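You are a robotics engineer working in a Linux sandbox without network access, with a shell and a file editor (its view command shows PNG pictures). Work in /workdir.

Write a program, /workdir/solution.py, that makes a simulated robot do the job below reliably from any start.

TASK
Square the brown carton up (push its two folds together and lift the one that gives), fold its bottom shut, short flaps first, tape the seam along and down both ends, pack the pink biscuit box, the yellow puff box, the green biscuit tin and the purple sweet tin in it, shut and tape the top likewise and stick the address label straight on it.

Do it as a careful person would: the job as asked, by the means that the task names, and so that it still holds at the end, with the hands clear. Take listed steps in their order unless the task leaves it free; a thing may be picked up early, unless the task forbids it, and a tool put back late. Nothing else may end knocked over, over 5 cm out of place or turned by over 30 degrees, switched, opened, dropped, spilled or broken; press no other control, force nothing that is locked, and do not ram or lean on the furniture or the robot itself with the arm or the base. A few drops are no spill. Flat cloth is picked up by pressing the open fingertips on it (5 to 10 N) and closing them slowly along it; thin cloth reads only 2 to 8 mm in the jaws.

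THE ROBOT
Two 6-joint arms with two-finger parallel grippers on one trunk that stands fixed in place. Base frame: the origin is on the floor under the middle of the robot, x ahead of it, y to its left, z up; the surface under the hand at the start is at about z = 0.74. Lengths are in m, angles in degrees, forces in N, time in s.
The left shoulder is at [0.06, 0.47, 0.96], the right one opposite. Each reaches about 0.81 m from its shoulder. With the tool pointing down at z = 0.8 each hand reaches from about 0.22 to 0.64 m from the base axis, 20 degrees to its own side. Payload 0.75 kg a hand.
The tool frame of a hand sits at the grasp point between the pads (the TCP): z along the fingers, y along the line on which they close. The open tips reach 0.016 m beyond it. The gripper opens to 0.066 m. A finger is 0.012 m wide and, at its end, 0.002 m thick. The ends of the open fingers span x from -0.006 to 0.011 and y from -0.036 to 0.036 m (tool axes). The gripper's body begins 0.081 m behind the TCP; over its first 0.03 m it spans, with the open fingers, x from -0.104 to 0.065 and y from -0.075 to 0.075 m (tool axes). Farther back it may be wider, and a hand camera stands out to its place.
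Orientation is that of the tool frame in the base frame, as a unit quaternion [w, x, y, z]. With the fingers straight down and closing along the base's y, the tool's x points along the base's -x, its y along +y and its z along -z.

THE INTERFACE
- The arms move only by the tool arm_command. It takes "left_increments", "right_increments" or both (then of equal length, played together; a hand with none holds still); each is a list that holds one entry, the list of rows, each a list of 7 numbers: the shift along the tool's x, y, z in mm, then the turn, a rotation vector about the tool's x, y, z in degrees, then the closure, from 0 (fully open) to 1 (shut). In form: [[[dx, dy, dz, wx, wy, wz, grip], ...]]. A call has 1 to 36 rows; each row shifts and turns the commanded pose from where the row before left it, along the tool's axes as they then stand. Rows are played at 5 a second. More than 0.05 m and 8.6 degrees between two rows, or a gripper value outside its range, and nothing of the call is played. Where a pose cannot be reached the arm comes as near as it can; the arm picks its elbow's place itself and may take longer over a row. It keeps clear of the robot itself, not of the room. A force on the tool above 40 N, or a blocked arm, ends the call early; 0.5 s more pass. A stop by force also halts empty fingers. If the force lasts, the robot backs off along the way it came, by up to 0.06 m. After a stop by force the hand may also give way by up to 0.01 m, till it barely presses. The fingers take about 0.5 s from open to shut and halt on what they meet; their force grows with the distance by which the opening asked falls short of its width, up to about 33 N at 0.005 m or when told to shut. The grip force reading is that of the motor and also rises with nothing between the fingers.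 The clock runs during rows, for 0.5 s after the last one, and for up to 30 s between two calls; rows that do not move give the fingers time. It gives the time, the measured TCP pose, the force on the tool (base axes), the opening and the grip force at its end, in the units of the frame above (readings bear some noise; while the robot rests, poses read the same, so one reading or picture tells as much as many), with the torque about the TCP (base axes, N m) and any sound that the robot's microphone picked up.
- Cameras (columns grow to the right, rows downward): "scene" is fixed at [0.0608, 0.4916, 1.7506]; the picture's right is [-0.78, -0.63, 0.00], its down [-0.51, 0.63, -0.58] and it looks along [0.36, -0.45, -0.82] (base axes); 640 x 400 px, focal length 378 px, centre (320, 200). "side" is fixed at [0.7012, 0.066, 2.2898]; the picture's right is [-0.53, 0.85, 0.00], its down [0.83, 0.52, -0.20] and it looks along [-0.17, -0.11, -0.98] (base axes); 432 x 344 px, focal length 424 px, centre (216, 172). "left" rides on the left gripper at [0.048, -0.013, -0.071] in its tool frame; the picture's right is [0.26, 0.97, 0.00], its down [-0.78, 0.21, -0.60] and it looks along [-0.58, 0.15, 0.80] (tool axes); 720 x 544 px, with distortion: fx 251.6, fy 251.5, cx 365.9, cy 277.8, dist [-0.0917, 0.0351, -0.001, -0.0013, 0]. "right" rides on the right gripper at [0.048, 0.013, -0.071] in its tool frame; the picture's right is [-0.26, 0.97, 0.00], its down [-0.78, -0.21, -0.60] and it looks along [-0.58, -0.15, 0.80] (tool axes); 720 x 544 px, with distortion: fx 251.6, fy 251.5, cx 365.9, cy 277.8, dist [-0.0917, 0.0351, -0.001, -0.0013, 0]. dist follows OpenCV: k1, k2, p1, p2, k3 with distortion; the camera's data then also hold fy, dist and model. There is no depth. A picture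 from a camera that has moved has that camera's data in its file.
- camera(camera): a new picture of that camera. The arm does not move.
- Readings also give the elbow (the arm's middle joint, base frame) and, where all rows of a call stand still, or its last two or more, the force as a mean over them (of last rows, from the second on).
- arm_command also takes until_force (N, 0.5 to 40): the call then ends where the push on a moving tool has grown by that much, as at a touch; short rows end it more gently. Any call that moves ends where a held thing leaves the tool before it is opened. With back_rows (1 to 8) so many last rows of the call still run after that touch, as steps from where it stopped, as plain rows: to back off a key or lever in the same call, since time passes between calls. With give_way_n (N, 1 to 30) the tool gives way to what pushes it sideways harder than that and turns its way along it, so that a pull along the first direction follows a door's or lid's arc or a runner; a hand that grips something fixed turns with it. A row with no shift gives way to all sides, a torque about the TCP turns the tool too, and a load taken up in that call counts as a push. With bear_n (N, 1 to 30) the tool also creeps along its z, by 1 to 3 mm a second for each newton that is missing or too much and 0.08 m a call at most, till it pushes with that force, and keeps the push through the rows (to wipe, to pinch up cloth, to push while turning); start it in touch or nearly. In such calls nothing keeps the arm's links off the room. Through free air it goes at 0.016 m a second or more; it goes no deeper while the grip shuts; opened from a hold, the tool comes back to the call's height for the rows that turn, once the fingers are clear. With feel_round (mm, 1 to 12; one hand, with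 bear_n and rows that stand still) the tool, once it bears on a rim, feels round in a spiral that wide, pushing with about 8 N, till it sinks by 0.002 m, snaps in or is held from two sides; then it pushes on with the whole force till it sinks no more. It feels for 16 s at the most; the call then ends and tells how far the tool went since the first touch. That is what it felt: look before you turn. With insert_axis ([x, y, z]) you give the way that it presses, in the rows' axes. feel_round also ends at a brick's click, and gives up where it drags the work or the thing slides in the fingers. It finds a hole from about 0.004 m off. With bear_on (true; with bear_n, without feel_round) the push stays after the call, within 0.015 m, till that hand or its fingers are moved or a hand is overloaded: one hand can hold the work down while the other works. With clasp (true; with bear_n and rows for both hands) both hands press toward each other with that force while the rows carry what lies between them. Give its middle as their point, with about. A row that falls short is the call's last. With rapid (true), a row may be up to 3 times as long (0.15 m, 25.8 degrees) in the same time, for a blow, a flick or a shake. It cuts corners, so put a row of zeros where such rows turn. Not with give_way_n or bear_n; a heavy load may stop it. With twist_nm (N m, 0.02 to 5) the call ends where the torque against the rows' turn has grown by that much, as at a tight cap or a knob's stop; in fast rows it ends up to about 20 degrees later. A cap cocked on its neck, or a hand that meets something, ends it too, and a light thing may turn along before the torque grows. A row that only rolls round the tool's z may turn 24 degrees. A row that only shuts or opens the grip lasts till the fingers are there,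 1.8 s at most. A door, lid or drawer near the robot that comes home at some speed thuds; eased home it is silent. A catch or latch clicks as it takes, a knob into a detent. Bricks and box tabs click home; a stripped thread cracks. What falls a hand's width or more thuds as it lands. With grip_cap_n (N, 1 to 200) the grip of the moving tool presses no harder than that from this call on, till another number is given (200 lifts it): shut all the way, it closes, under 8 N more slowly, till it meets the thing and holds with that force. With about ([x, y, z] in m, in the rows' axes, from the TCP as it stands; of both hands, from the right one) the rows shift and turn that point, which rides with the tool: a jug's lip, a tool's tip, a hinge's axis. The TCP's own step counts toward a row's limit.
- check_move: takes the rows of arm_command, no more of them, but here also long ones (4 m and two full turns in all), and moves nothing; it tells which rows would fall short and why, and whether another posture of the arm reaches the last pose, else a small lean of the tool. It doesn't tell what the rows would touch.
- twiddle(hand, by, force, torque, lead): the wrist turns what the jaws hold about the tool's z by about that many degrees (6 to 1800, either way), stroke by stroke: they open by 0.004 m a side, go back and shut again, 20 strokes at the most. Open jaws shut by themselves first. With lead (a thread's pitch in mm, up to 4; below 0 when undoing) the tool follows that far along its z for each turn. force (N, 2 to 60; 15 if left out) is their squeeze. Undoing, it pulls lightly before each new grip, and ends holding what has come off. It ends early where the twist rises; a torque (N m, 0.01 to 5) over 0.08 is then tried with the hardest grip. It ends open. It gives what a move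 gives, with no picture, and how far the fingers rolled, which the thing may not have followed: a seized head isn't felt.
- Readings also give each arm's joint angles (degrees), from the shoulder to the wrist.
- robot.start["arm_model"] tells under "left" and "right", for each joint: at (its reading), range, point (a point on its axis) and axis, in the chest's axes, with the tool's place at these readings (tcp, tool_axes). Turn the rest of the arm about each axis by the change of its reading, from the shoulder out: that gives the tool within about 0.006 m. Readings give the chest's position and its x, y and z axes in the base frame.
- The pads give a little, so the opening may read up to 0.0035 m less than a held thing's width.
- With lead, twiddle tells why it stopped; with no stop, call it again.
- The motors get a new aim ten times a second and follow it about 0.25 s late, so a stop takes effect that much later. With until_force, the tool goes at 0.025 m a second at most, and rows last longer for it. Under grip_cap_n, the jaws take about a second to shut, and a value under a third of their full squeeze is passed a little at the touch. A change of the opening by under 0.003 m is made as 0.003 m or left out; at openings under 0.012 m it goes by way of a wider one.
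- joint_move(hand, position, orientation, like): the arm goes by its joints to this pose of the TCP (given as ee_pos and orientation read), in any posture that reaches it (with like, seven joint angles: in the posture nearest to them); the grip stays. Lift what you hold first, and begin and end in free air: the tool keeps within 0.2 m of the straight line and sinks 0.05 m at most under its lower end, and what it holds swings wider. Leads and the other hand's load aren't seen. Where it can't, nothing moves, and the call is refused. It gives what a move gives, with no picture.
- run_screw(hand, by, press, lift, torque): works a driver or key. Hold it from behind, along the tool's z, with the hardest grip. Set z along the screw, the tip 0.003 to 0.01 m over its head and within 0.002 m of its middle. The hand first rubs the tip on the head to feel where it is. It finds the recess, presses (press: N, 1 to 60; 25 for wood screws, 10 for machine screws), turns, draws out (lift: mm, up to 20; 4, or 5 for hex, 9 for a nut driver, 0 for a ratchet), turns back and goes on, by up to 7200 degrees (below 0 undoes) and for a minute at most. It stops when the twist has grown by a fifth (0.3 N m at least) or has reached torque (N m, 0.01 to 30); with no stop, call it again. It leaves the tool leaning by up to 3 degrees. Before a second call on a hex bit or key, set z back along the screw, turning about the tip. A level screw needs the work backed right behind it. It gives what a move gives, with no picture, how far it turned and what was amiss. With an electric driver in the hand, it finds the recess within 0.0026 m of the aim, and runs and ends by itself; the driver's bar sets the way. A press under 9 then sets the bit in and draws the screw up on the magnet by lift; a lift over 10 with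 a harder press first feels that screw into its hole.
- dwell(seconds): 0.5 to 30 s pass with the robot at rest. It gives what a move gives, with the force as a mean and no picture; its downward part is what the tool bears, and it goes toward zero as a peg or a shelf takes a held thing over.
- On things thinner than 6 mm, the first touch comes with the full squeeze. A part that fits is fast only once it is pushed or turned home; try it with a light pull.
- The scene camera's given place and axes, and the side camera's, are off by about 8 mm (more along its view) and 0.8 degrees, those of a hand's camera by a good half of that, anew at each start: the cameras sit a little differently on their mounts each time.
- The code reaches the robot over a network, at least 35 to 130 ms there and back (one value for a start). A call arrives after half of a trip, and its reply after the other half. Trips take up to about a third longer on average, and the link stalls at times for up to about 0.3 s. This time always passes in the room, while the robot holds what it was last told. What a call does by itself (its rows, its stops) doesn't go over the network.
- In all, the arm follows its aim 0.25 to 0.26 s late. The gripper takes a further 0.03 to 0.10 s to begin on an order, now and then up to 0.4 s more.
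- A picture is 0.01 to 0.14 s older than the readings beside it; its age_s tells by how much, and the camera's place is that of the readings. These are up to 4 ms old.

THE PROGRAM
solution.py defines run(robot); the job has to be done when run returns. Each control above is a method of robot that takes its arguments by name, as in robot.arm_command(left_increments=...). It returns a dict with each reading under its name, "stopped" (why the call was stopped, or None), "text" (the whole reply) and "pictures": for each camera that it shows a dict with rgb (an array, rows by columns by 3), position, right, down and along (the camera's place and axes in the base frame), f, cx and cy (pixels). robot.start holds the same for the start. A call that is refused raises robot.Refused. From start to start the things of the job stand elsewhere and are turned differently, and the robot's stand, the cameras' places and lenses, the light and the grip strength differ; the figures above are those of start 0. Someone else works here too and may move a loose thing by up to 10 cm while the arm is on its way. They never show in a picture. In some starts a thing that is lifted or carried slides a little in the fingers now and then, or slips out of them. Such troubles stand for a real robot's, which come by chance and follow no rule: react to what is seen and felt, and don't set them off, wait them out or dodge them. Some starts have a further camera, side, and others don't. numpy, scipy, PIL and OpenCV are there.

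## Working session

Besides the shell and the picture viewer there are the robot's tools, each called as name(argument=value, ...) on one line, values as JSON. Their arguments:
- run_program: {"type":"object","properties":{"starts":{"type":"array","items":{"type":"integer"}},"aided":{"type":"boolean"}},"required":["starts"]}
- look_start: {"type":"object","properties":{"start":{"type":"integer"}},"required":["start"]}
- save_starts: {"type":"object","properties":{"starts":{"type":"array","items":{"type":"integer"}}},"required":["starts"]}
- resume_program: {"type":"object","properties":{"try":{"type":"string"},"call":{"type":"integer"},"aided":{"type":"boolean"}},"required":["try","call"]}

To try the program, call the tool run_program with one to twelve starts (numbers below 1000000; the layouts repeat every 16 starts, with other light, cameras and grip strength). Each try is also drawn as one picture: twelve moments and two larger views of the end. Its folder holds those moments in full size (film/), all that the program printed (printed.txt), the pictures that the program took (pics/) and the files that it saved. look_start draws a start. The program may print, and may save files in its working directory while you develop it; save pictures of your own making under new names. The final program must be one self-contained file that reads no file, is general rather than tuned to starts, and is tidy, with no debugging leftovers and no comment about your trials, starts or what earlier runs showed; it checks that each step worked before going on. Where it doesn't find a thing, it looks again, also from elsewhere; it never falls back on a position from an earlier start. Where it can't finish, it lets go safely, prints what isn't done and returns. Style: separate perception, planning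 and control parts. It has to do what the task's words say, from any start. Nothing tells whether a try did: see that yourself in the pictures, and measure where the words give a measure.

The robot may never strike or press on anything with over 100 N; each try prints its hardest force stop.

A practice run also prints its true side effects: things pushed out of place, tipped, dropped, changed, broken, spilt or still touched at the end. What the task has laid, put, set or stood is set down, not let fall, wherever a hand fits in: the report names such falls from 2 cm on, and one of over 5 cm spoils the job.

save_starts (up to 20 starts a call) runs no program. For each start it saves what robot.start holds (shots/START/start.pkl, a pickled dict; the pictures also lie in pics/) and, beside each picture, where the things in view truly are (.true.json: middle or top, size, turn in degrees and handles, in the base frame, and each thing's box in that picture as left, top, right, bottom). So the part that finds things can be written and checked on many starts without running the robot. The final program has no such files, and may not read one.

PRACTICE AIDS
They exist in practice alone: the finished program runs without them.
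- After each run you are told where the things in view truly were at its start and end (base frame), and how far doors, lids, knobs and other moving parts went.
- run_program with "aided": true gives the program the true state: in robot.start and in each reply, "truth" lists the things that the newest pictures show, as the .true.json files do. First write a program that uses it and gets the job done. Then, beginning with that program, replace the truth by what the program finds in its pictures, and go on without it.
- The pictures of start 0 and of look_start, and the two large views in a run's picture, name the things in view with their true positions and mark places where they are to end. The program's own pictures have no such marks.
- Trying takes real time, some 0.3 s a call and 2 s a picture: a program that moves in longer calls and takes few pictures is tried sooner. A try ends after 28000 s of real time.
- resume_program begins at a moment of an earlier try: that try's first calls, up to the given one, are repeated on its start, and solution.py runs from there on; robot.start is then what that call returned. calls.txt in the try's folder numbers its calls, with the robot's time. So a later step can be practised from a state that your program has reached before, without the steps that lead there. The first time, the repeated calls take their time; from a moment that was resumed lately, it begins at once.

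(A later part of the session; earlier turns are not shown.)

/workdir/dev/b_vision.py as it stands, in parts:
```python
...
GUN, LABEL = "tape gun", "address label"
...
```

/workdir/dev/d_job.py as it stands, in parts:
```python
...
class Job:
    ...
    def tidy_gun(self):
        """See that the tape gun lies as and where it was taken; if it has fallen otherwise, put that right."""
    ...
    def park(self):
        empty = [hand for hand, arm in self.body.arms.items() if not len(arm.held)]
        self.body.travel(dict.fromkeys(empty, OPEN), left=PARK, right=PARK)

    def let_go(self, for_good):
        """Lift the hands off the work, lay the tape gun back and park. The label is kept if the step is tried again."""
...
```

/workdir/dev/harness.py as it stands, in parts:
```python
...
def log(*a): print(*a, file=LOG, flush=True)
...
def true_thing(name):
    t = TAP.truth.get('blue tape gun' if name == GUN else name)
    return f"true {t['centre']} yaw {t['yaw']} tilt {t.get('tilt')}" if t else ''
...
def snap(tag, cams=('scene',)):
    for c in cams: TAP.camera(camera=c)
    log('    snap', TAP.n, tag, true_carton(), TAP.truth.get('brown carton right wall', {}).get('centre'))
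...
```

```bash
cd /workdir/dev; python3 q23.py n | tail -4 | cut -c1-300; ls /workdir/runs/130_start218/state_*; cat > x11.py <<'E'
RESUME='/workdir/runs/130_start218/state_338.pkl'
def EXPERIMENT(j):
    j.park()
    for _ in range(3):
        try: j.tidy_gun(); break
        except Trouble: j.let_go(False)
    snap('end'); log(true_thing(GUN)); j.park()
E
grep "> park" /workdir/runs/130_start218/log.txt
```

```text
Counter({'ok': 61, '?': 26, 'none': 5}) 1.3754896469738171
none: [('107', 119), ('107', 137), ('107', 146), ('107', 164), ('116', 280)]
[ 1.805 -0.928 -0.357] [4.797 2.166 0.528]
/workdir/runs/130_start218/state_239.pkl
/workdir/runs/130_start218/state_252.pkl
/workdir/runs/130_start218/state_260.pkl
/workdir/runs/130_start218/state_262.pkl
/workdir/runs/130_start218/state_271.pkl
/workdir/runs/130_start218/state_282.pkl
/workdir/runs/130_start218/state_292.pkl
/workdir/runs/130_start218/state_326.pkl
/workdir/runs/130_start218/state_329.pkl
/workdir/runs/130_start218/state_337.pkl
/workdir/runs/130_start218/state_340.pkl
/workdir/runs/130_start218/state_343.pkl
/workdir/runs/130_start218/state_346.pkl
/workdir/runs/130_start218/state_354.pkl
/workdir/runs/130_start218/state_357.pkl
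/workdir/runs/130_start218/state_360.pkl
/workdir/runs/130_start218/state_363.pkl
/workdir/runs/130_start218/state_371.pkl
/workdir/runs/130_start218/state_375.pkl
/workdir/runs/130_start218/state_end.pkl
  > park  call 260 t=366
  > park  call 337 t=531
  > park  call 354 t=562
  > park  call 371 t=592
  > park  call 375 t=600
```

```bash
cd /workdir/dev; head -2 /workdir/runs/130_start218/calls.txt; tail -1 /workdir/runs/130_start218/calls.txt; sed -i 's/state_338/state_337/' x11.py; ./mk x11.py
```

```text
1 0.9 s joint_move
2 2.9 s joint_move
376 600.6 s arm_command
```

resume_program(try="130_start218", call=337, aided=true)

```text
start 218: the program ran to its end; ended at 687 s after 71 calls; force stops 0; side effects: none; picture: runs/132_start218/film.png
truly, at the start (base frame, m): brown carton middle [0.45, 0.045, 0.742], turned -90.0 degrees; pink biscuit box middle [0.356, 0.342, 0.766], turned -11.0 degrees; brown carton inside top [0.407, 0.045, 0.818], turned -90.0 degrees; yellow puff box middle [0.374, 0.437, 0.766], turned -11.0 degrees; green biscuit tin middle [0.462, 0.322, 0.766], turned -11.0 degrees; purple sweet tin middle [0.48, 0.416, 0.766], turned -11.0 degrees; address label middle [0.654, -0.345, 0.815], turned -90.0 degrees; order board middle [0.409, 0.381, 0.744], turned -11.0 degrees; brown carton back bottom flap middle [0.363, -0.105, 0.751], turned to 0.0 degrees (shut 90.0, open 0.0); brown carton front bottom flap middle [0.363, 0.045, 0.742], turned to 0.0 degrees (shut 90.0, open 0.0); brown carton left bottom flap middle [0.367, 0.08, 0.748], turned to 0.0 degrees (shut 90.0, open 0.0); brown carton back wall middle [0.45, -0.105, 0.751], turned to 178.0 degrees (shut 90.0, open 0.0); brown carton left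 wall middle [0.45, 0.08, 0.748], turned to 2.0 degrees (shut 90.0, open 0.0); brown carton back top flap middle [0.536, -0.105, 0.751], turned to 0.0 degrees (shut 90.0, open 0.0); brown carton front top flap middle [0.536, 0.045, 0.742], turned to 0.0 degrees (shut 90.0, open 0.0); brown carton left top flap middle [0.532, 0.08, 0.748], turned to 0.0 degrees (shut 90.0, open 0.0)
truly, at the end (base frame, m): brown carton middle [0.364, -0.081, 0.864], turned -31.0 degrees; pink biscuit box middle [0.356, 0.342, 0.766], turned -11.0 degrees; brown carton inside top [0.403, -0.014, 0.906], turned -31.0 degrees; yellow puff box middle [0.374, 0.437, 0.766], turned -11.0 degrees; green biscuit tin middle [0.462, 0.322, 0.766], turned -11.0 degrees; purple sweet tin middle [0.48, 0.416, 0.766], turned -11.0 degrees; address label middle [0.654, -0.345, 0.815], turned -90.0 degrees; blue tape gun middle [0.462, -0.372, 0.769], turned 9.0 degrees; order board middle [0.409, 0.381, 0.744], turned -11.0 degrees; brown carton front bottom flap middle [0.38, -0.054, 0.935], turned to 53.2 degrees (shut 90.0, open 0.0); brown carton right bottom flap middle [0.47, -0.052, 0.904], turned to 96.5 degrees (shut 90.0, open 0.0); brown carton right wall middle [0.502, -0.073, 0.864], turned to 87.4 degrees (shut 90.0, open 0.0); brown carton back bottom flap middle [0.432, 0.022, 0.935], turned to 52.9 degrees (shut 90.0, open 0.0); brown carton back wall middle [0.448, 0.048, 0.864], turned to 92.6 degrees (shut 90.0, open 0.0); brown carton front top flap middle [0.364, -0.08, 0.778], turned to 0.5 degrees (shut 90.0, open 0.0); brown carton left bottom flap middle [0.341, 0.02, 0.903], turned to 97.4 degrees (shut 90.0, open 0.0)
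truly, parts that move: brown carton back bottom flap turns from 90 (shut) to 0 (open) degrees: 0 at the start, 0 to 90.3 on the way, 52.9 at the end; brown carton front bottom flap turns from 90 (shut) to 0 (open) degrees: 0 at the start, 0 to 90.5 on the way, 53.2 at the end; brown carton left bottom flap turns from 90 (shut) to 0 (open) degrees: 0 at the start, 0 to 97.4 on the way, 97.4 at the end; brown carton back wall turns from 90 (shut) to 0 (open) degrees: 178 at the start, 92.6 to 178 on the way, 92.6 at the end; brown carton left wall turns from 90 (shut) to 0 (open) degrees: 2 at the start, 2 to 87.4 on the way, 87.4 at the end; brown carton back top flap turns from 90 (shut) to 0 (open) degrees: 0 at the start, 0 to 0.3 on the way, 0.3 at the end; brown carton front top flap turns from 90 (shut) to 0 (open) degrees: 0 at the start, 0 to 1.3 on the way, 0.5 at the end; brown carton left top flap turns from 90 (shut) to 0 (open) degrees: 0 at the start, 0 to 0 on the way, 0 at the end
```

```bash
cd /workdir/dev; W=150 ./lg 132 | grep -v " l p \|let_go\|> park\|snap"; ./drop 127_start221 234 24
```

```text
132_start218/
 > tidy_gun call 340 t=540
 thing 343 tape gun None true [0.546, -0.485, 0.769] yaw 133.0 tilt 180
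 thing 346 tape gun None true [0.546, -0.485, 0.769] yaw 133.0 tilt 180
 thing 349 tape gun (([ 0.54 , -0.486, 0.769]), 133, [0, -1]) true [0.546, -0.485, 0.769] yaw 133.0 tilt 180
 thing 352 tape gun (([ 0.541, -0.487, 0.769]), 133, [0, -1]) true [0.546, -0.485, 0.769] yaw 133.0 tilt 180
 > lead_gun call 352 t=556
 thing 363 tape gun (([ 0.42 , -0.35 , 0.769]), 10, [0, -1]) true [0.422, -0.348, 0.767] yaw 10.0 tilt 176
 > lead_gun call 363 t=585
 thing 373 tape gun None true [0.4, -0.481, 0.789] yaw 43.0 tilt 90
 thing 376 tape gun None true [0.4, -0.481, 0.789] yaw 43.0 tilt 90
 thing 379 tape gun None true [0.4, -0.481, 0.789] yaw 43.0 tilt 90
 thing 382 tape gun (([ 0.397, -0.483, 0.79 ]), 41, [-1, 0]) true [0.4, -0.481, 0.789] yaw 43.0 tilt 90
 thing 385 tape gun None true [0.4, -0.481, 0.789] yaw 43.0 tilt 90
 > lead_gun call 385 t=630
 thing 396 tape gun (([ 0.386, -0.412, 0.769]), -77, [0, 1]) true [0.39, -0.408, 0.769] yaw -77.0 tilt 0
 > lead_gun call 396 t=661
 thing 406 tape gun (([ 0.46 , -0.375, 0.769]), 9, [0, 1]) true [0.462, -0.372, 0.769] yaw 9.0 tilt 0
true [0.462, -0.372, 0.769] yaw 9.0 tilt 0
end 408 686.9 mid [ 0.406 -0.016 0.864] yaw 59.0 tilt 90 bbf=53 fbf=53 lbf=97 lw~87 rbf=96 
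```

resume_program(try="127_start221", call=234, aided=true)

```text
start 221: the program ran to its end; ended at 422 s after 43 calls; force stops 0; side effects: none; picture: runs/133_start221/film.png
truly, at the start (base frame, m): brown carton middle [0.436, -0.028, 0.742], turned -121.0 degrees; pink biscuit box middle [0.422, 0.458, 0.766], turned -158.0 degrees; brown carton inside top [0.4, -0.007, 0.818], turned -121.0 degrees; yellow puff box middle [0.458, 0.369, 0.766], turned -158.0 degrees; green biscuit tin middle [0.322, 0.417, 0.766], turned -158.0 degrees; purple sweet tin middle [0.358, 0.328, 0.766], turned -158.0 degrees; address label middle [0.619, -0.408, 0.815], turned -88.0 degrees; brown carton front bottom flap middle [0.362, 0.016, 0.742], turned to 0.0 degrees (shut 90.0, open 0.0); brown carton back bottom flap middle [0.286, -0.113, 0.751], turned to 0.0 degrees (shut 90.0, open 0.0); brown carton left bottom flap middle [0.383, 0.044, 0.748], turned to 0.0 degrees (shut 90.0, open 0.0); brown carton right bottom flap middle [0.271, -0.145, 0.744], turned to -0.0 degrees (shut 90.0, open 0.0); brown carton back wall middle [0.36, -0.157, 0.751], turned to 178.0 degrees (shut 90.0, open 0.0); brown carton left wall middle [0.454, 0.002, 0.748], turned to 2.0 degrees (shut 90.0, open 0.0); brown carton right wall middle [0.342, -0.188, 0.744], turned to 2.0 degrees (shut 90.0, open 0.0); brown carton front top flap middle [0.511, -0.072, 0.742], turned to 0.0 degrees (shut 90.0, open 0.0); brown carton left top flap middle [0.525, -0.04, 0.748], turned to 0.0 degrees (shut 90.0, open 0.0)
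truly, at the end (base frame, m): brown carton middle [0.356, -0.105, 0.864], turned -32.0 degrees; pink biscuit box middle [0.422, 0.458, 0.766], turned -158.0 degrees; brown carton inside top [0.397, -0.04, 0.906], turned -32.0 degrees; yellow puff box middle [0.458, 0.369, 0.766], turned -158.0 degrees; green biscuit tin middle [0.322, 0.417, 0.766], turned -158.0 degrees; purple sweet tin middle [0.358, 0.328, 0.766], turned -158.0 degrees; address label middle [0.619, -0.408, 0.815], turned -88.0 degrees; blue tape gun middle [0.409, -0.421, 0.769], turned 9.0 degrees; order board middle [0.399, 0.397, 0.744], turned -158.0 degrees; brown carton front bottom flap middle [0.373, -0.079, 0.935], turned to 53.4 degrees (shut 90.0, open 0.0); brown carton right bottom flap middle [0.464, -0.08, 0.903], turned to 98.3 degrees (shut 90.0, open 0.0); brown carton right wall middle [0.495, -0.101, 0.864], turned to 87.4 degrees (shut 90.0, open 0.0); brown carton front top flap middle [0.357, -0.104, 0.778], turned to 0.9 degrees (shut 90.0, open 0.0); brown carton right top flap middle [0.494, -0.101, 0.782], turned to -0.0 degrees (shut 90.0, open 0.0); label feeder middle [0.645, -0.407, 0.777], turned -88.0 degrees; brown carton back bottom flap middle [0.428, -0.004, 0.935], turned to 53.4 degrees (shut 90.0, open 0.0)
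truly, parts that move: brown carton front bottom flap turns from 90 (shut) to 0 (open) degrees: 0 at the start, -1.5 to 90.5 on the way, 53.4 at the end; brown carton back bottom flap turns from 90 (shut) to 0 (open) degrees: 0 at the start, -1.1 to 90.5 on the way, 53.4 at the end; brown carton left bottom flap turns from 90 (shut) to 0 (open) degrees: 0 at the start, -0.9 to 167.6 on the way, 98.8 at the end; brown carton right bottom flap turns from 90 (shut) to 0 (open) degrees: -0 at the start, -0 to 170.6 on the way, 98.3 at the end; brown carton back wall turns from 90 (shut) to 0 (open) degrees: 178 at the start, 45 to 178 on the way, 92.6 at the end; brown carton left wall turns from 90 (shut) to 0 (open) degrees: 2 at the start, 2 to 135 on the way, 87.4 at the end; brown carton right wall turns from 90 (shut) to 0 (open) degrees: 2 at the start, 2 to 135 on the way, 87.4 at the end; brown carton front top flap turns from 90 (shut) to 0 (open) degrees: 0 at the start, -1.6 to 0.9 on the way, 0.9 at the end
```

```bash
cd /workdir/dev; W=150 ./lg 133 | sed -n '/DROP/,$p' | grep -v " l p \|let_go\|> park\|snap"
```

```text
 245 DROP r p [ 0.469 -0.424 0.929] err [-1.8 0.9 -3. ] F [-3.3, 1.6, -2.8] w 0.0217
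 TROUBLE 246 dropped [('take_gun', 1740), ('move', 1320), ('play', 1264), ('slipping', 2234)]
 246 r p [ 0.471 -0.424 0.932] err [-0.2 0.9 -0.6] F [-0.8, 0.8, 0.5] w 0.066
true [0.363, -0.374, 0.769] yaw -61.0 tilt 0
 > tidy_gun call 256 t=385
 thing 259 tape gun None true [0.363, -0.374, 0.769] yaw -61.0 tilt 0
 thing 262 tape gun (([ 0.366, -0.376, 0.769]), -62, [0, 1]) true [0.363, -0.374, 0.769] yaw -61.0 tilt 0
 thing 265 tape gun (([ 0.366, -0.376, 0.769]), -62, [0, 1]) true [0.363, -0.374, 0.769] yaw -61.0 tilt 0
 > lead_gun call 265 t=396
 thing 275 tape gun (([ 0.413, -0.422, 0.769]), 9, [0, 1]) true [0.409, -0.421, 0.769] yaw 9.0 tilt 0
true [0.409, -0.421, 0.769] yaw 9.0 tilt 0
end 277 422.0 mid [ 0.4 -0.041 0.864] yaw 58.0 tilt 90 bbf=53 fbf=53 lbf~99 lw~87 rbf=98 
```

```bash
cd /workdir/dev; ./mk final; awk 'length>120{print FILENAME": "FNR}' ../solution.py; python3 -m pyflakes ../solution.py 2>&1 | head; wc ../solution.py; timeout 400 python3 dry2.py 3 2>&1 | tail -4 | cut -c1-200; ./mk final; sed -n '/^def find_shape/,/^def share_of/p' ../solution.py; cat sm
```

```text
python3.13: No module named pyflakes
  2084  12257 101404 ../solution.py
take_label r nose {3: 4} 1
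take_label r feeder {3: -15} 1
lay_label r room {3: 4} 1
[('left', np.float64(0.5)), ('right', np.float64(0.41)), ('right', np.float64(0.44))]
def find_shape(view, colour, shape_at, rests, period, expected=None, glossy=False, telltale=None, leanings=()):
    """The frame of a thing, or None.

    Its rests are its frames at no shift and turn, the likeliest first; in the others it may rock a little.
    Its leanings are such frames from which it may be far off in height and tilt, as it lies propped on something.
    A telltale is a colour that only the first of its solids has.
    """
    own = colour(view)
    evidence = np.maximum(own, glare(view)) if glossy else own
    marks = np.maximum(telltale(view), 0) if telltale else np.zeros_like(own)
    turns, found = range(-period // 2, period // 2, 15), []
    for rank, rest in enumerate([*rests, *leanings]):
        solids, propped = shape_at(rest), rank >= len(rests)

        def moved(x, y, yaw, up=0, roll=0, pitch=0):
            return flat_pose(x, y, yaw, up) @ about(rest[:3, 3], rot_vec((roll, pitch, 0)))

        def shape(numbers):
            motion = moved(*numbers)
            return [at(motion, solid) for solid in solids]

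        places = blobs(view, own, rest[2, 3], 4) + blobs(view, marks, rest[2, 3])
        guesses = [[(*(place - (rot_z(yaw) @ part.mean(axis=0))[:2]), yaw, 0, 0, 0) for yaw in turns]
                   for place in places for part in solids[:2]]
        starts = [best_overlap([view], [evidence + 4 * marks], shape, turned, (0.012, 0.012, 8, 0, 0, 0))
                  for turned in guesses]
        if expected is not None:
            starts.append((*expected[:2, 3], heading(expected[:3, 0]), 0, 0, 0))
        spread = np.array((0.02, 0.02, 8, 0.02, 16, 16) if propped else (0.01, 0.01, 8, 0.005, 4, 4) if rank else
                          (0.01, 0.01, 8, 0, 0, 0))
        for start in starts:
            numbers, agree, clash = fit_outline([view], [evidence], shape, start, spread, reaches=(20, 12, 8, 4, 3))
            shares = [share_of(view, image, [part]) for image, part in zip([marks, own][not telltale:], shape(numbers))]
            frame = moved(*numbers[:2], wrap(numbers[2], period), *numbers[3:] * propped) @ rest
            possible = np.all(np.abs(numbers[3:]) <= 3.3 * spread[3:]) and is_leaning(frame) == propped
            if possible and fits_well(agree, clash, 40 if propped else 25) and min(shares) > 0.15:
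                found.append((agree - 2 * clash - 8 * np.sqrt(rank), frame))
        if any(score > 60 for score, _ in found):
            break
    return max(found, key=lambda entry: entry[0])[1] if found else None


def share_of(view, evidence, solids):
#!/bin/bash
# one line per start of a batch: troubles and end
cd /workdir/runs; p=${1:-$(ls -d [0-9]*/|sort|tail -1|cut -c1-3)}
for d in $(ls -d ${p}_*/|sort -V); do echo "$d $(grep '^==' $d/log.txt|tail -1|cut -c1-30) | $(grep '^end' $d/log.txt|cut -c1-14) pops $(grep -c '> pop_open' $d/log.txt) drags $(grep -c '> drag_flat' $d/log.txt) raises $(grep -c '> raise_walls' $d/log.txt) snaps $(grep -o snap $d/log.txt|wc -l) $(grep '^label' $d/log.txt | sed -E 's/ +/ /g; s/ gun.*//')"
grep -E 'TROUBLE|thud|Traceback|Error|stopped' $d/log.txt | grep -vE "^ +! [0-9]+ [0-9.]+ stopped in row [0-9]+ \(.* hand\): the held thing left the tool" | sed -E "s/; the commanded pose is now.*//; s/ +/ /g; s/, \('require', [0-9]+\)//" | cut -c1-${W:-170}; done
```

run_program(starts=[300,301,302,303,304,305,306,307,308,309])

```text
start 300: the program ran to its end; ended at 896 s after 545 calls; force stops 0; side effects: none; picture: runs/134_start300/film.png
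truly, at the start (base frame, m): brown carton middle [0.423, -0.004, 0.742], turned -90.0 degrees; pink biscuit box middle [0.319, 0.374, 0.766], turned -38.0 degrees; brown carton inside top [0.381, -0.004, 0.818], turned -90.0 degrees; yellow puff box middle [0.378, 0.449, 0.766], turned -38.0 degrees; green biscuit tin middle [0.403, 0.307, 0.766], turned -38.0 degrees; purple sweet tin middle [0.463, 0.382, 0.766], turned -38.0 degrees; address label middle [0.619, -0.403, 0.815], turned -93.0 degrees; order board middle [0.384, 0.383, 0.744], turned -38.0 degrees; brown carton front bottom flap middle [0.336, -0.004, 0.742], turned to 0.0 degrees (shut 90.0, open 0.0); brown carton left bottom flap middle [0.34, 0.031, 0.748], turned to 0.0 degrees (shut 90.0, open 0.0); brown carton back bottom flap middle [0.336, -0.154, 0.751], turned to 0.0 degrees (shut 90.0, open 0.0); brown carton left wall middle [0.423, 0.031, 0.748], turned to 2.0 degrees (shut 90.0, open 0.0); brown carton back wall middle [0.422, -0.154, 0.751], turned to 178.0 degrees (shut 90.0, open 0.0); brown carton front top flap middle [0.509, -0.004, 0.742], turned to 0.0 degrees (shut 90.0, open 0.0); brown carton left top flap middle [0.505, 0.031, 0.748], turned to 0.0 degrees (shut 90.0, open 0.0); brown carton back top flap middle [0.509, -0.154, 0.751], turned to 0.0 degrees (shut 90.0, open 0.0)
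truly, at the end (base frame, m): brown carton middle [0.456, 0.023, 0.79], turned -40.0 degrees; pink biscuit box middle [0.431, -0.01, 0.765], turned -38.0 degrees; yellow puff box middle [0.389, -0.065, 0.765], turned -39.0 degrees; green biscuit tin middle [0.434, -0.018, 0.802], turned 12.0 degrees; purple sweet tin middle [0.394, -0.066, 0.802], turned 11.0 degrees; address label middle [0.387, -0.06, 0.84], turned 51.0 degrees; blue tape gun middle [0.415, -0.419, 0.769], turned 8.0 degrees; order board middle [0.384, 0.383, 0.744], turned -38.0 degrees; brown carton right top flap middle [0.465, -0.087, 0.831], turned to 95.2 degrees (shut 90.0, open 0.0); brown carton back top flap middle [0.387, -0.07, 0.838], turned to 90.4 degrees (shut 90.0, open 0.0); brown carton back wall middle [0.362, -0.099, 0.79], turned to 92.4 degrees (shut 90.0, open 0.0); brown carton right wall middle [0.495, -0.11, 0.79], turned to 87.6 degrees (shut 90.0, open 0.0); label feeder middle [0.645, -0.405, 0.777], turned -93.0 degrees; brown carton front top flap middle [0.432, -0.006, 0.838], turned to 90.4 degrees (shut 90.0, open 0.0); brown carton back bottom flap middle [0.387, -0.07, 0.742], turned to 90.0 degrees (shut 90.0, open 0.0); brown carton left top flap middle [0.354, 0.011, 0.832], turned to 93.8 degrees (shut 90.0, open 0.0)
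truly, parts that move: brown carton front bottom flap turns from 90 (shut) to 0 (open) degrees: 0 at the start, 0 to 90.5 on the way, 90 at the end; brown carton left bottom flap turns from 90 (shut) to 0 (open) degrees: 0 at the start, 0 to 165 on the way, 89.7 at the end; brown carton back bottom flap turns from 90 (shut) to 0 (open) degrees: 0 at the start, 0 to 90.5 on the way, 90 at the end; brown carton left wall turns from 90 (shut) to 0 (open) degrees: 2 at the start, 2 to 135 on the way, 87.6 at the end; brown carton back wall turns from 90 (shut) to 0 (open) degrees: 178 at the start, 45 to 178 on the way, 92.4 at the end; brown carton front top flap turns from 90 (shut) to 0 (open) degrees: 0 at the start, -68.4 to 90.4 on the way, 90.4 at the end; brown carton left top flap turns from 90 (shut) to 0 (open) degrees: 0 at the start, 0 to 162.8 on the way, 93.8 at the end; brown carton back top flap turns from 90 (shut) to 0 (open) degrees: 0 at the start, -73 to 90.5 on the way, 90.4 at the end
The carton is packed, taped and labelled.

start 301: the program ran to its end; ended at 918 s after 538 calls; force stops 0; side effects: none; picture: runs/134_start301/film.png
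truly, at the start (base frame, m): brown carton middle [0.436, -0.028, 0.742], turned -121.0 degrees; pink biscuit box middle [0.422, 0.458, 0.766], turned -158.0 degrees; brown carton inside top [0.4, -0.007, 0.818], turned -121.0 degrees; yellow puff box middle [0.458, 0.369, 0.766], turned -158.0 degrees; green biscuit tin middle [0.322, 0.417, 0.766], turned -158.0 degrees; purple sweet tin middle [0.358, 0.328, 0.766], turned -158.0 degrees; address label middle [0.619, -0.408, 0.815], turned -88.0 degrees; brown carton front bottom flap middle [0.362, 0.016, 0.742], turned to 0.0 degrees (shut 90.0, open 0.0); brown carton left bottom flap middle [0.383, 0.044, 0.748], turned to 0.0 degrees (shut 90.0, open 0.0); brown carton back bottom flap middle [0.286, -0.113, 0.751], turned to 0.0 degrees (shut 90.0, open 0.0); brown carton left wall middle [0.454, 0.002, 0.748], turned to 2.0 degrees (shut 90.0, open 0.0); order board middle [0.399, 0.397, 0.744], turned -158.0 degrees; brown carton back wall middle [0.36, -0.157, 0.751], turned to 178.0 degrees (shut 90.0, open 0.0); brown carton left top flap middle [0.525, -0.04, 0.748], turned to 0.0 degrees (shut 90.0, open 0.0); brown carton front top flap middle [0.511, -0.072, 0.742], turned to 0.0 degrees (shut 90.0, open 0.0); brown carton back top flap middle [0.435, -0.201, 0.751], turned to 0.0 degrees (shut 90.0, open 0.0)
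truly, at the end (base frame, m): brown carton middle [0.445, 0.022, 0.79], turned -38.0 degrees; pink biscuit box middle [0.422, -0.012, 0.765], turned -38.0 degrees; yellow puff box middle [0.377, -0.065, 0.765], turned -39.0 degrees; green biscuit tin middle [0.424, -0.015, 0.802], turned -106.0 degrees; purple sweet tin middle [0.387, -0.062, 0.802], turned -106.0 degrees; address label middle [0.381, -0.064, 0.84], turned 52.0 degrees; blue tape gun middle [0.409, -0.422, 0.769], turned 7.0 degrees; order board middle [0.399, 0.397, 0.744], turned -158.0 degrees; brown carton right top flap middle [0.458, -0.087, 0.83], turned to 96.0 degrees (shut 90.0, open 0.0); brown carton back top flap middle [0.379, -0.073, 0.838], turned to 90.4 degrees (shut 90.0, open 0.0); brown carton back wall middle [0.356, -0.103, 0.79], turned to 92.5 degrees (shut 90.0, open 0.0); brown carton right wall middle [0.489, -0.109, 0.79], turned to 87.5 degrees (shut 90.0, open 0.0); label feeder middle [0.645, -0.407, 0.777], turned -88.0 degrees; brown carton front top flap middle [0.422, -0.008, 0.838], turned to 90.4 degrees (shut 90.0, open 0.0); brown carton back bottom flap middle [0.379, -0.073, 0.742], turned to 90.0 degrees (shut 90.0, open 0.0); brown carton left top flap middle [0.343, 0.006, 0.83], turned to 96.6 degrees (shut 90.0, open 0.0)
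truly, parts that move: brown carton front bottom flap turns from 90 (shut) to 0 (open) degrees: 0 at the start, -1.5 to 90.5 on the way, 90 at the end; brown carton left bottom flap turns from 90 (shut) to 0 (open) degrees: 0 at the start, -0.7 to 165 on the way, 89.7 at the end; brown carton back bottom flap turns from 90 (shut) to 0 (open) degrees: 0 at the start, -1.8 to 90.5 on the way, 90 at the end; brown carton left wall turns from 90 (shut) to 0 (open) degrees: 2 at the start, 2 to 135 on the way, 87.5 at the end; brown carton back wall turns from 90 (shut) to 0 (open) degrees: 178 at the start, 45 to 178 on the way, 92.5 at the end; brown carton left top flap turns from 90 (shut) to 0 (open) degrees: 0 at the start, 0 to 164.4 on the way, 96.6 at the end; brown carton front top flap turns from 90 (shut) to 0 (open) degrees: 0 at the start, -67.7 to 90.5 on the way, 90.4 at the end; brown carton back top flap turns from 90 (shut) to 0 (open) degrees: 0 at the start, -67.5 to 90.5 on the way, 90.4 at the end
The carton is packed, taped and labelled.

start 302: the program ran to its end; ended at 917 s after 541 calls; force stops 0; side effects: none; picture: runs/134_start302/film.png
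truly, at the start (base frame, m): brown carton middle [0.433, 0.021, 0.742], turned -81.0 degrees; pink biscuit box middle [0.411, 0.399, 0.766], turned -103.0 degrees; brown carton inside top [0.391, 0.014, 0.818], turned -81.0 degrees; yellow puff box middle [0.505, 0.377, 0.766], turned -103.0 degrees; green biscuit tin middle [0.387, 0.293, 0.766], turned -103.0 degrees; purple sweet tin middle [0.481, 0.272, 0.766], turned -103.0 degrees; address label middle [0.669, -0.38, 0.815], turned -92.0 degrees; order board middle [0.448, 0.344, 0.744], turned -103.0 degrees; brown carton left bottom flap middle [0.346, 0.042, 0.748], turned to 0.0 degrees (shut 90.0, open 0.0); brown carton front bottom flap middle [0.348, 0.007, 0.742], turned to 0.0 degrees (shut 90.0, open 0.0); brown carton back bottom flap middle [0.372, -0.141, 0.751], turned to 0.0 degrees (shut 90.0, open 0.0); brown carton left wall middle [0.427, 0.055, 0.748], turned to 2.0 degrees (shut 90.0, open 0.0); brown carton right bottom flap middle [0.381, -0.175, 0.744], turned to -0.0 degrees (shut 90.0, open 0.0); brown carton back wall middle [0.457, -0.127, 0.751], turned to 178.0 degrees (shut 90.0, open 0.0); brown carton right wall middle [0.463, -0.162, 0.744], turned to 2.0 degrees (shut 90.0, open 0.0); brown carton left top flap middle [0.508, 0.069, 0.748], turned to 0.0 degrees (shut 90.0, open 0.0)
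truly, at the end (base frame, m): brown carton middle [0.453, 0.023, 0.79], turned -39.0 degrees; pink biscuit box middle [0.43, -0.014, 0.765], turned -39.0 degrees; brown carton inside top [0.404, -0.037, 0.748], turned -39.0 degrees; yellow puff box middle [0.387, -0.066, 0.765], turned -39.0 degrees; green biscuit tin middle [0.435, -0.017, 0.802], turned -54.0 degrees; purple sweet tin middle [0.394, -0.063, 0.802], turned -52.0 degrees; address label middle [0.389, -0.061, 0.84], turned 51.0 degrees; blue tape gun middle [0.482, -0.369, 0.769], turned 8.0 degrees; order board middle [0.448, 0.344, 0.744], turned -103.0 degrees; brown carton right top flap middle [0.463, -0.087, 0.829], turned to 97.9 degrees (shut 90.0, open 0.0); brown carton back top flap middle [0.385, -0.071, 0.838], turned to 90.5 degrees (shut 90.0, open 0.0); brown carton back wall middle [0.361, -0.1, 0.79], turned to 92.6 degrees (shut 90.0, open 0.0); brown carton right wall middle [0.493, -0.11, 0.79], turned to 87.4 degrees (shut 90.0, open 0.0); label feeder middle [0.695, -0.381, 0.777], turned -92.0 degrees; brown carton front top flap middle [0.429, -0.007, 0.838], turned to 90.5 degrees (shut 90.0, open 0.0); brown carton back bottom flap middle [0.385, -0.071, 0.742], turned to 90.0 degrees (shut 90.0, open 0.0)
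truly, parts that move: brown carton left bottom flap turns from 90 (shut) to 0 (open) degrees: 0 at the start, 0 to 162.6 on the way, 89.7 at the end; brown carton front bottom flap turns from 90 (shut) to 0 (open) degrees: 0 at the start, -1.4 to 90.5 on the way, 90 at the end; brown carton back bottom flap turns from 90 (shut) to 0 (open) degrees: 0 at the start, -1.2 to 90.5 on the way, 90 at the end; brown carton left wall turns from 90 (shut) to 0 (open) degrees: 2 at the start, 2 to 135 on the way, 87.4 at the end; brown carton right bottom flap turns from 90 (shut) to 0 (open) degrees: -0 at the start, -0.6 to 164.9 on the way, 89.7 at the end; brown carton back wall turns from 90 (shut) to 0 (open) degrees: 178 at the start, 45 to 178 on the way, 92.6 at the end; brown carton right wall turns from 90 (shut) to 0 (open) degrees: 2 at the start, 2 to 135 on the way, 87.4 at the end; brown carton left top flap turns from 90 (shut) to 0 (open) degrees: 0 at the start, 0 to 166 on the way, 98.3 at the end
The carton is packed, taped and labelled.

start 303: the program ran to its end; ended at 922 s after 540 calls; force stops 0; side effects: none; picture: runs/134_start303/film.png
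truly, at the start (base frame, m): brown carton middle [0.478, 0.012, 0.742], turned -100.0 degrees; pink biscuit box middle [0.376, 0.378, 0.766], turned -80.0 degrees; brown carton inside top [0.437, 0.02, 0.818], turned -100.0 degrees; yellow puff box middle [0.47, 0.394, 0.766], turned -80.0 degrees; green biscuit tin middle [0.394, 0.271, 0.766], turned -80.0 degrees; purple sweet tin middle [0.489, 0.288, 0.766], turned -80.0 degrees; address label middle [0.668, -0.483, 0.815], turned -92.0 degrees; order board middle [0.431, 0.342, 0.744], turned -80.0 degrees; brown carton back bottom flap middle [0.367, -0.12, 0.751], turned to 0.0 degrees (shut 90.0, open 0.0); brown carton right bottom flap middle [0.364, -0.155, 0.744], turned to -0.0 degrees (shut 90.0, open 0.0); brown carton front bottom flap middle [0.393, 0.027, 0.742], turned to 0.0 degrees (shut 90.0, open 0.0); brown carton left bottom flap middle [0.403, 0.061, 0.748], turned to 0.0 degrees (shut 90.0, open 0.0); brown carton back wall middle [0.452, -0.135, 0.751], turned to 178.0 degrees (shut 90.0, open 0.0); brown carton right wall middle [0.446, -0.17, 0.744], turned to 2.0 degrees (shut 90.0, open 0.0); brown carton left wall middle [0.484, 0.047, 0.748], turned to 2.0 degrees (shut 90.0, open 0.0); brown carton back top flap middle [0.537, -0.151, 0.751], turned to 0.0 degrees (shut 90.0, open 0.0)
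truly, at the end (base frame, m): brown carton middle [0.447, 0.018, 0.79], turned -38.0 degrees; pink biscuit box middle [0.424, -0.015, 0.765], turned -37.0 degrees; brown carton inside top [0.4, -0.043, 0.748], turned -38.0 degrees; yellow puff box middle [0.382, -0.071, 0.765], turned -36.0 degrees; green biscuit tin middle [0.426, -0.021, 0.802], turned -29.0 degrees; purple sweet tin middle [0.388, -0.072, 0.802], turned -27.0 degrees; address label middle [0.386, -0.071, 0.84], turned 52.0 degrees; order board middle [0.431, 0.342, 0.744], turned -80.0 degrees; blue tape gun middle [0.456, -0.474, 0.769], turned 9.0 degrees; brown carton right top flap middle [0.46, -0.092, 0.828], turned to 99.1 degrees (shut 90.0, open 0.0); brown carton back top flap middle [0.381, -0.078, 0.838], turned to 90.5 degrees (shut 90.0, open 0.0); brown carton back wall middle [0.358, -0.108, 0.79], turned to 92.5 degrees (shut 90.0, open 0.0); brown carton right wall middle [0.491, -0.113, 0.79], turned to 87.5 degrees (shut 90.0, open 0.0); brown carton front top flap middle [0.423, -0.013, 0.838], turned to 90.5 degrees (shut 90.0, open 0.0); brown carton back bottom flap middle [0.381, -0.078, 0.742], turned to 90.0 degrees (shut 90.0, open 0.0); brown carton left top flap middle [0.345, 0.001, 0.829], turned to 98.1 degrees (shut 90.0, open 0.0)
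truly, parts that move: brown carton back bottom flap turns from 90 (shut) to 0 (open) degrees: 0 at the start, -0.9 to 90.5 on the way, 90 at the end; brown carton right bottom flap turns from 90 (shut) to 0 (open) degrees: -0 at the start, -0.8 to 164.6 on the way, 89.7 at the end; brown carton front bottom flap turns from 90 (shut) to 0 (open) degrees: 0 at the start, -1.3 to 90.5 on the way, 90 at the end; brown carton left bottom flap turns from 90 (shut) to 0 (open) degrees: 0 at the start, 0 to 172 on the way, 89.7 at the end; brown carton back wall turns from 90 (shut) to 0 (open) degrees: 178 at the start, 45 to 178 on the way, 92.5 at the end; brown carton right wall turns from 90 (shut) to 0 (open) degrees: 2 at the start, 2 to 135 on the way, 87.5 at the end; brown carton left wall turns from 90 (shut) to 0 (open) degrees: 2 at the start, 2 to 135 on the way, 87.5 at the end; brown carton back top flap turns from 90 (shut) to 0 (open) degrees: 0 at the start, -74.4 to 90.6 on the way, 90.5 at the end
The carton is packed, taped and labelled.

start 304: the program ran to its end; ended at 892 s after 545 calls; force stops 0; side effects: none; picture: runs/134_start304/film.png
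truly, at the start (base frame, m): brown carton middle [0.378, -0.036, 0.742], turned -94.0 degrees; pink biscuit box middle [0.341, 0.322, 0.766], turned -27.0 degrees; brown carton inside top [0.336, -0.033, 0.818], turned -94.0 degrees; yellow puff box middle [0.384, 0.407, 0.766], turned -27.0 degrees; green biscuit tin middle [0.437, 0.273, 0.766], turned -27.0 degrees; purple sweet tin middle [0.481, 0.358, 0.766], turned -27.0 degrees; address label middle [0.613, -0.431, 0.815], turned -90.0 degrees; brown carton left bottom flap middle [0.299, 0.005, 0.748], turned to 0.0 degrees (shut 90.0, open 0.0); brown carton front bottom flap middle [0.292, -0.029, 0.742], turned to 0.0 degrees (shut 90.0, open 0.0); brown carton left wall middle [0.381, -0.001, 0.748], turned to 2.0 degrees (shut 90.0, open 0.0); order board middle [0.403, 0.344, 0.744], turned -27.0 degrees; brown carton back bottom flap middle [0.281, -0.179, 0.751], turned to 0.0 degrees (shut 90.0, open 0.0); brown carton back wall middle [0.367, -0.186, 0.751], turned to 178.0 degrees (shut 90.0, open 0.0); brown carton left top flap middle [0.463, -0.007, 0.748], turned to 0.0 degrees (shut 90.0, open 0.0); brown carton front top flap middle [0.464, -0.043, 0.742], turned to 0.0 degrees (shut 90.0, open 0.0); brown carton back top flap middle [0.453, -0.192, 0.751], turned to 0.0 degrees (shut 90.0, open 0.0)
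truly, at the end (base frame, m): brown carton middle [0.449, 0.02, 0.79], turned -39.0 degrees; pink biscuit box middle [0.426, -0.014, 0.765], turned -40.0 degrees; brown carton inside top [0.4, -0.039, 0.748], turned -39.0 degrees; yellow puff box middle [0.379, -0.065, 0.765], turned -38.0 degrees; green biscuit tin middle [0.426, -0.018, 0.802], turned 23.0 degrees; purple sweet tin middle [0.387, -0.067, 0.802], turned 24.0 degrees; address label middle [0.38, -0.061, 0.84], turned 51.0 degrees; blue tape gun middle [0.413, -0.423, 0.769], turned 8.0 degrees; order board middle [0.403, 0.344, 0.744], turned -27.0 degrees; brown carton right top flap middle [0.458, -0.089, 0.831], turned to 94.5 degrees (shut 90.0, open 0.0); brown carton back top flap middle [0.38, -0.073, 0.838], turned to 90.4 degrees (shut 90.0, open 0.0); brown carton back wall middle [0.356, -0.103, 0.79], turned to 92.6 degrees (shut 90.0, open 0.0); brown carton right wall middle [0.489, -0.112, 0.79], turned to 87.4 degrees (shut 90.0, open 0.0); label feeder middle [0.639, -0.431, 0.777], turned -90.0 degrees; brown carton front top flap middle [0.424, -0.009, 0.838], turned to 90.4 degrees (shut 90.0, open 0.0); brown carton back bottom flap middle [0.38, -0.073, 0.742], turned to 90.0 degrees (shut 90.0, open 0.0)
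truly, parts that move: brown carton left bottom flap turns from 90 (shut) to 0 (open) degrees: 0 at the start, 0 to 163.8 on the way, 89.7 at the end; brown carton front bottom flap turns from 90 (shut) to 0 (open) degrees: 0 at the start, 0 to 90.5 on the way, 90 at the end; brown carton left wall turns from 90 (shut) to 0 (open) degrees: 2 at the start, 2 to 135 on the way, 87.4 at the end; brown carton back bottom flap turns from 90 (shut) to 0 (open) degrees: 0 at the start, 0 to 90.5 on the way, 90 at the end; brown carton back wall turns from 90 (shut) to 0 (open) degrees: 178 at the start, 45 to 178 on the way, 92.6 at the end; brown carton left top flap turns from 90 (shut) to 0 (open) degrees: 0 at the start, 0 to 164 on the way, 95.7 at the end; brown carton front top flap turns from 90 (shut) to 0 (open) degrees: 0 at the start, -67.4 to 90.5 on the way, 90.4 at the end; brown carton back top flap turns from 90 (shut) to 0 (open) degrees: 0 at the start, -68.8 to 90.4 on the way, 90.4 at the end
The carton is packed, taped and labelled.

start 305: the program ran to its end; ended at 969 s after 572 calls; force stops 0; side effects: none; picture: runs/134_start305/film.png
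truly, at the start (base frame, m): brown carton middle [0.481, 0.003, 0.742], turned -82.0 degrees; pink biscuit box middle [0.494, 0.38, 0.766], turned 162.0 degrees; brown carton inside top [0.439, -0.003, 0.818], turned -82.0 degrees; yellow puff box middle [0.465, 0.289, 0.766], turned 162.0 degrees; green biscuit tin middle [0.391, 0.413, 0.766], turned 162.0 degrees; purple sweet tin middle [0.362, 0.322, 0.766], turned 162.0 degrees; address label middle [0.674, -0.299, 0.815], turned -92.0 degrees; brown carton left bottom flap middle [0.394, 0.026, 0.748], turned to 0.0 degrees (shut 90.0, open 0.0); brown carton front bottom flap middle [0.395, -0.01, 0.742], turned to 0.0 degrees (shut 90.0, open 0.0); order board middle [0.437, 0.348, 0.744], turned 162.0 degrees; brown carton back bottom flap middle [0.417, -0.158, 0.751], turned to 0.0 degrees (shut 90.0, open 0.0); brown carton left wall middle [0.475, 0.038, 0.748], turned to 2.0 degrees (shut 90.0, open 0.0); brown carton back wall middle [0.502, -0.145, 0.751], turned to 178.0 degrees (shut 90.0, open 0.0); brown carton left top flap middle [0.557, 0.05, 0.748], turned to 0.0 degrees (shut 90.0, open 0.0); brown carton front top flap middle [0.566, 0.016, 0.742], turned to 0.0 degrees (shut 90.0, open 0.0); brown carton back top flap middle [0.588, -0.133, 0.751], turned to 0.0 degrees (shut 90.0, open 0.0)
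truly, at the end (base frame, m): brown carton middle [0.44, 0.019, 0.79], turned -44.0 degrees; pink biscuit box middle [0.417, -0.012, 0.765], turned 135.0 degrees; yellow puff box middle [0.364, -0.058, 0.765], turned 136.0 degrees; green biscuit tin middle [0.414, -0.018, 0.802], turned -152.0 degrees; purple sweet tin middle [0.369, -0.064, 0.802], turned -158.0 degrees; address label middle [0.37, -0.056, 0.84], turned 46.0 degrees; blue tape gun middle [0.466, -0.371, 0.769], turned 8.0 degrees; order board middle [0.437, 0.348, 0.744], turned 162.0 degrees; brown carton right top flap middle [0.441, -0.091, 0.83], turned to 96.8 degrees (shut 90.0, open 0.0); brown carton back top flap middle [0.364, -0.068, 0.838], turned to 90.4 degrees (shut 90.0, open 0.0); brown carton right wall middle [0.469, -0.116, 0.79], turned to 87.5 degrees (shut 90.0, open 0.0); brown carton back wall middle [0.338, -0.095, 0.79], turned to 92.5 degrees (shut 90.0, open 0.0); brown carton front top flap middle [0.414, -0.008, 0.838], turned to 90.5 degrees (shut 90.0, open 0.0); brown carton left top flap middle [0.337, 0.015, 0.828], turned to 98.6 degrees (shut 90.0, open 0.0); brown carton back bottom flap middle [0.364, -0.068, 0.742], turned to 90.0 degrees (shut 90.0, open 0.0); brown carton left wall middle [0.309, 0.04, 0.79], turned to 87.5 degrees (shut 90.0, open 0.0)
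truly, parts that move: brown carton left bottom flap turns from 90 (shut) to 0 (open) degrees: 0 at the start, 0 to 165.8 on the way, 89.7 at the end; brown carton front bottom flap turns from 90 (shut) to 0 (open) degrees: 0 at the start, -1.8 to 90.5 on the way, 90 at the end; brown carton back bottom flap turns from 90 (shut) to 0 (open) degrees: 0 at the start, -1.7 to 90.5 on the way, 90 at the end; brown carton left wall turns from 90 (shut) to 0 (open) degrees: 2 at the start, 2 to 135 on the way, 87.5 at the end; brown carton back wall turns from 90 (shut) to 0 (open) degrees: 178 at the start, 45 to 178 on the way, 92.5 at the end; brown carton left top flap turns from 90 (shut) to 0 (open) degrees: 0 at the start, 0 to 168.1 on the way, 98.6 at the end; brown carton front top flap turns from 90 (shut) to 0 (open) degrees: 0 at the start, -69.5 to 90.5 on the way, 90.5 at the end; brown carton back top flap turns from 90 (shut) to 0 (open) degrees: 0 at the start, -69.6 to 90.5 on the way, 90.4 at the end
Trouble in trying to pack the purple sweet tin: the purple sweet tin is not in the fingers
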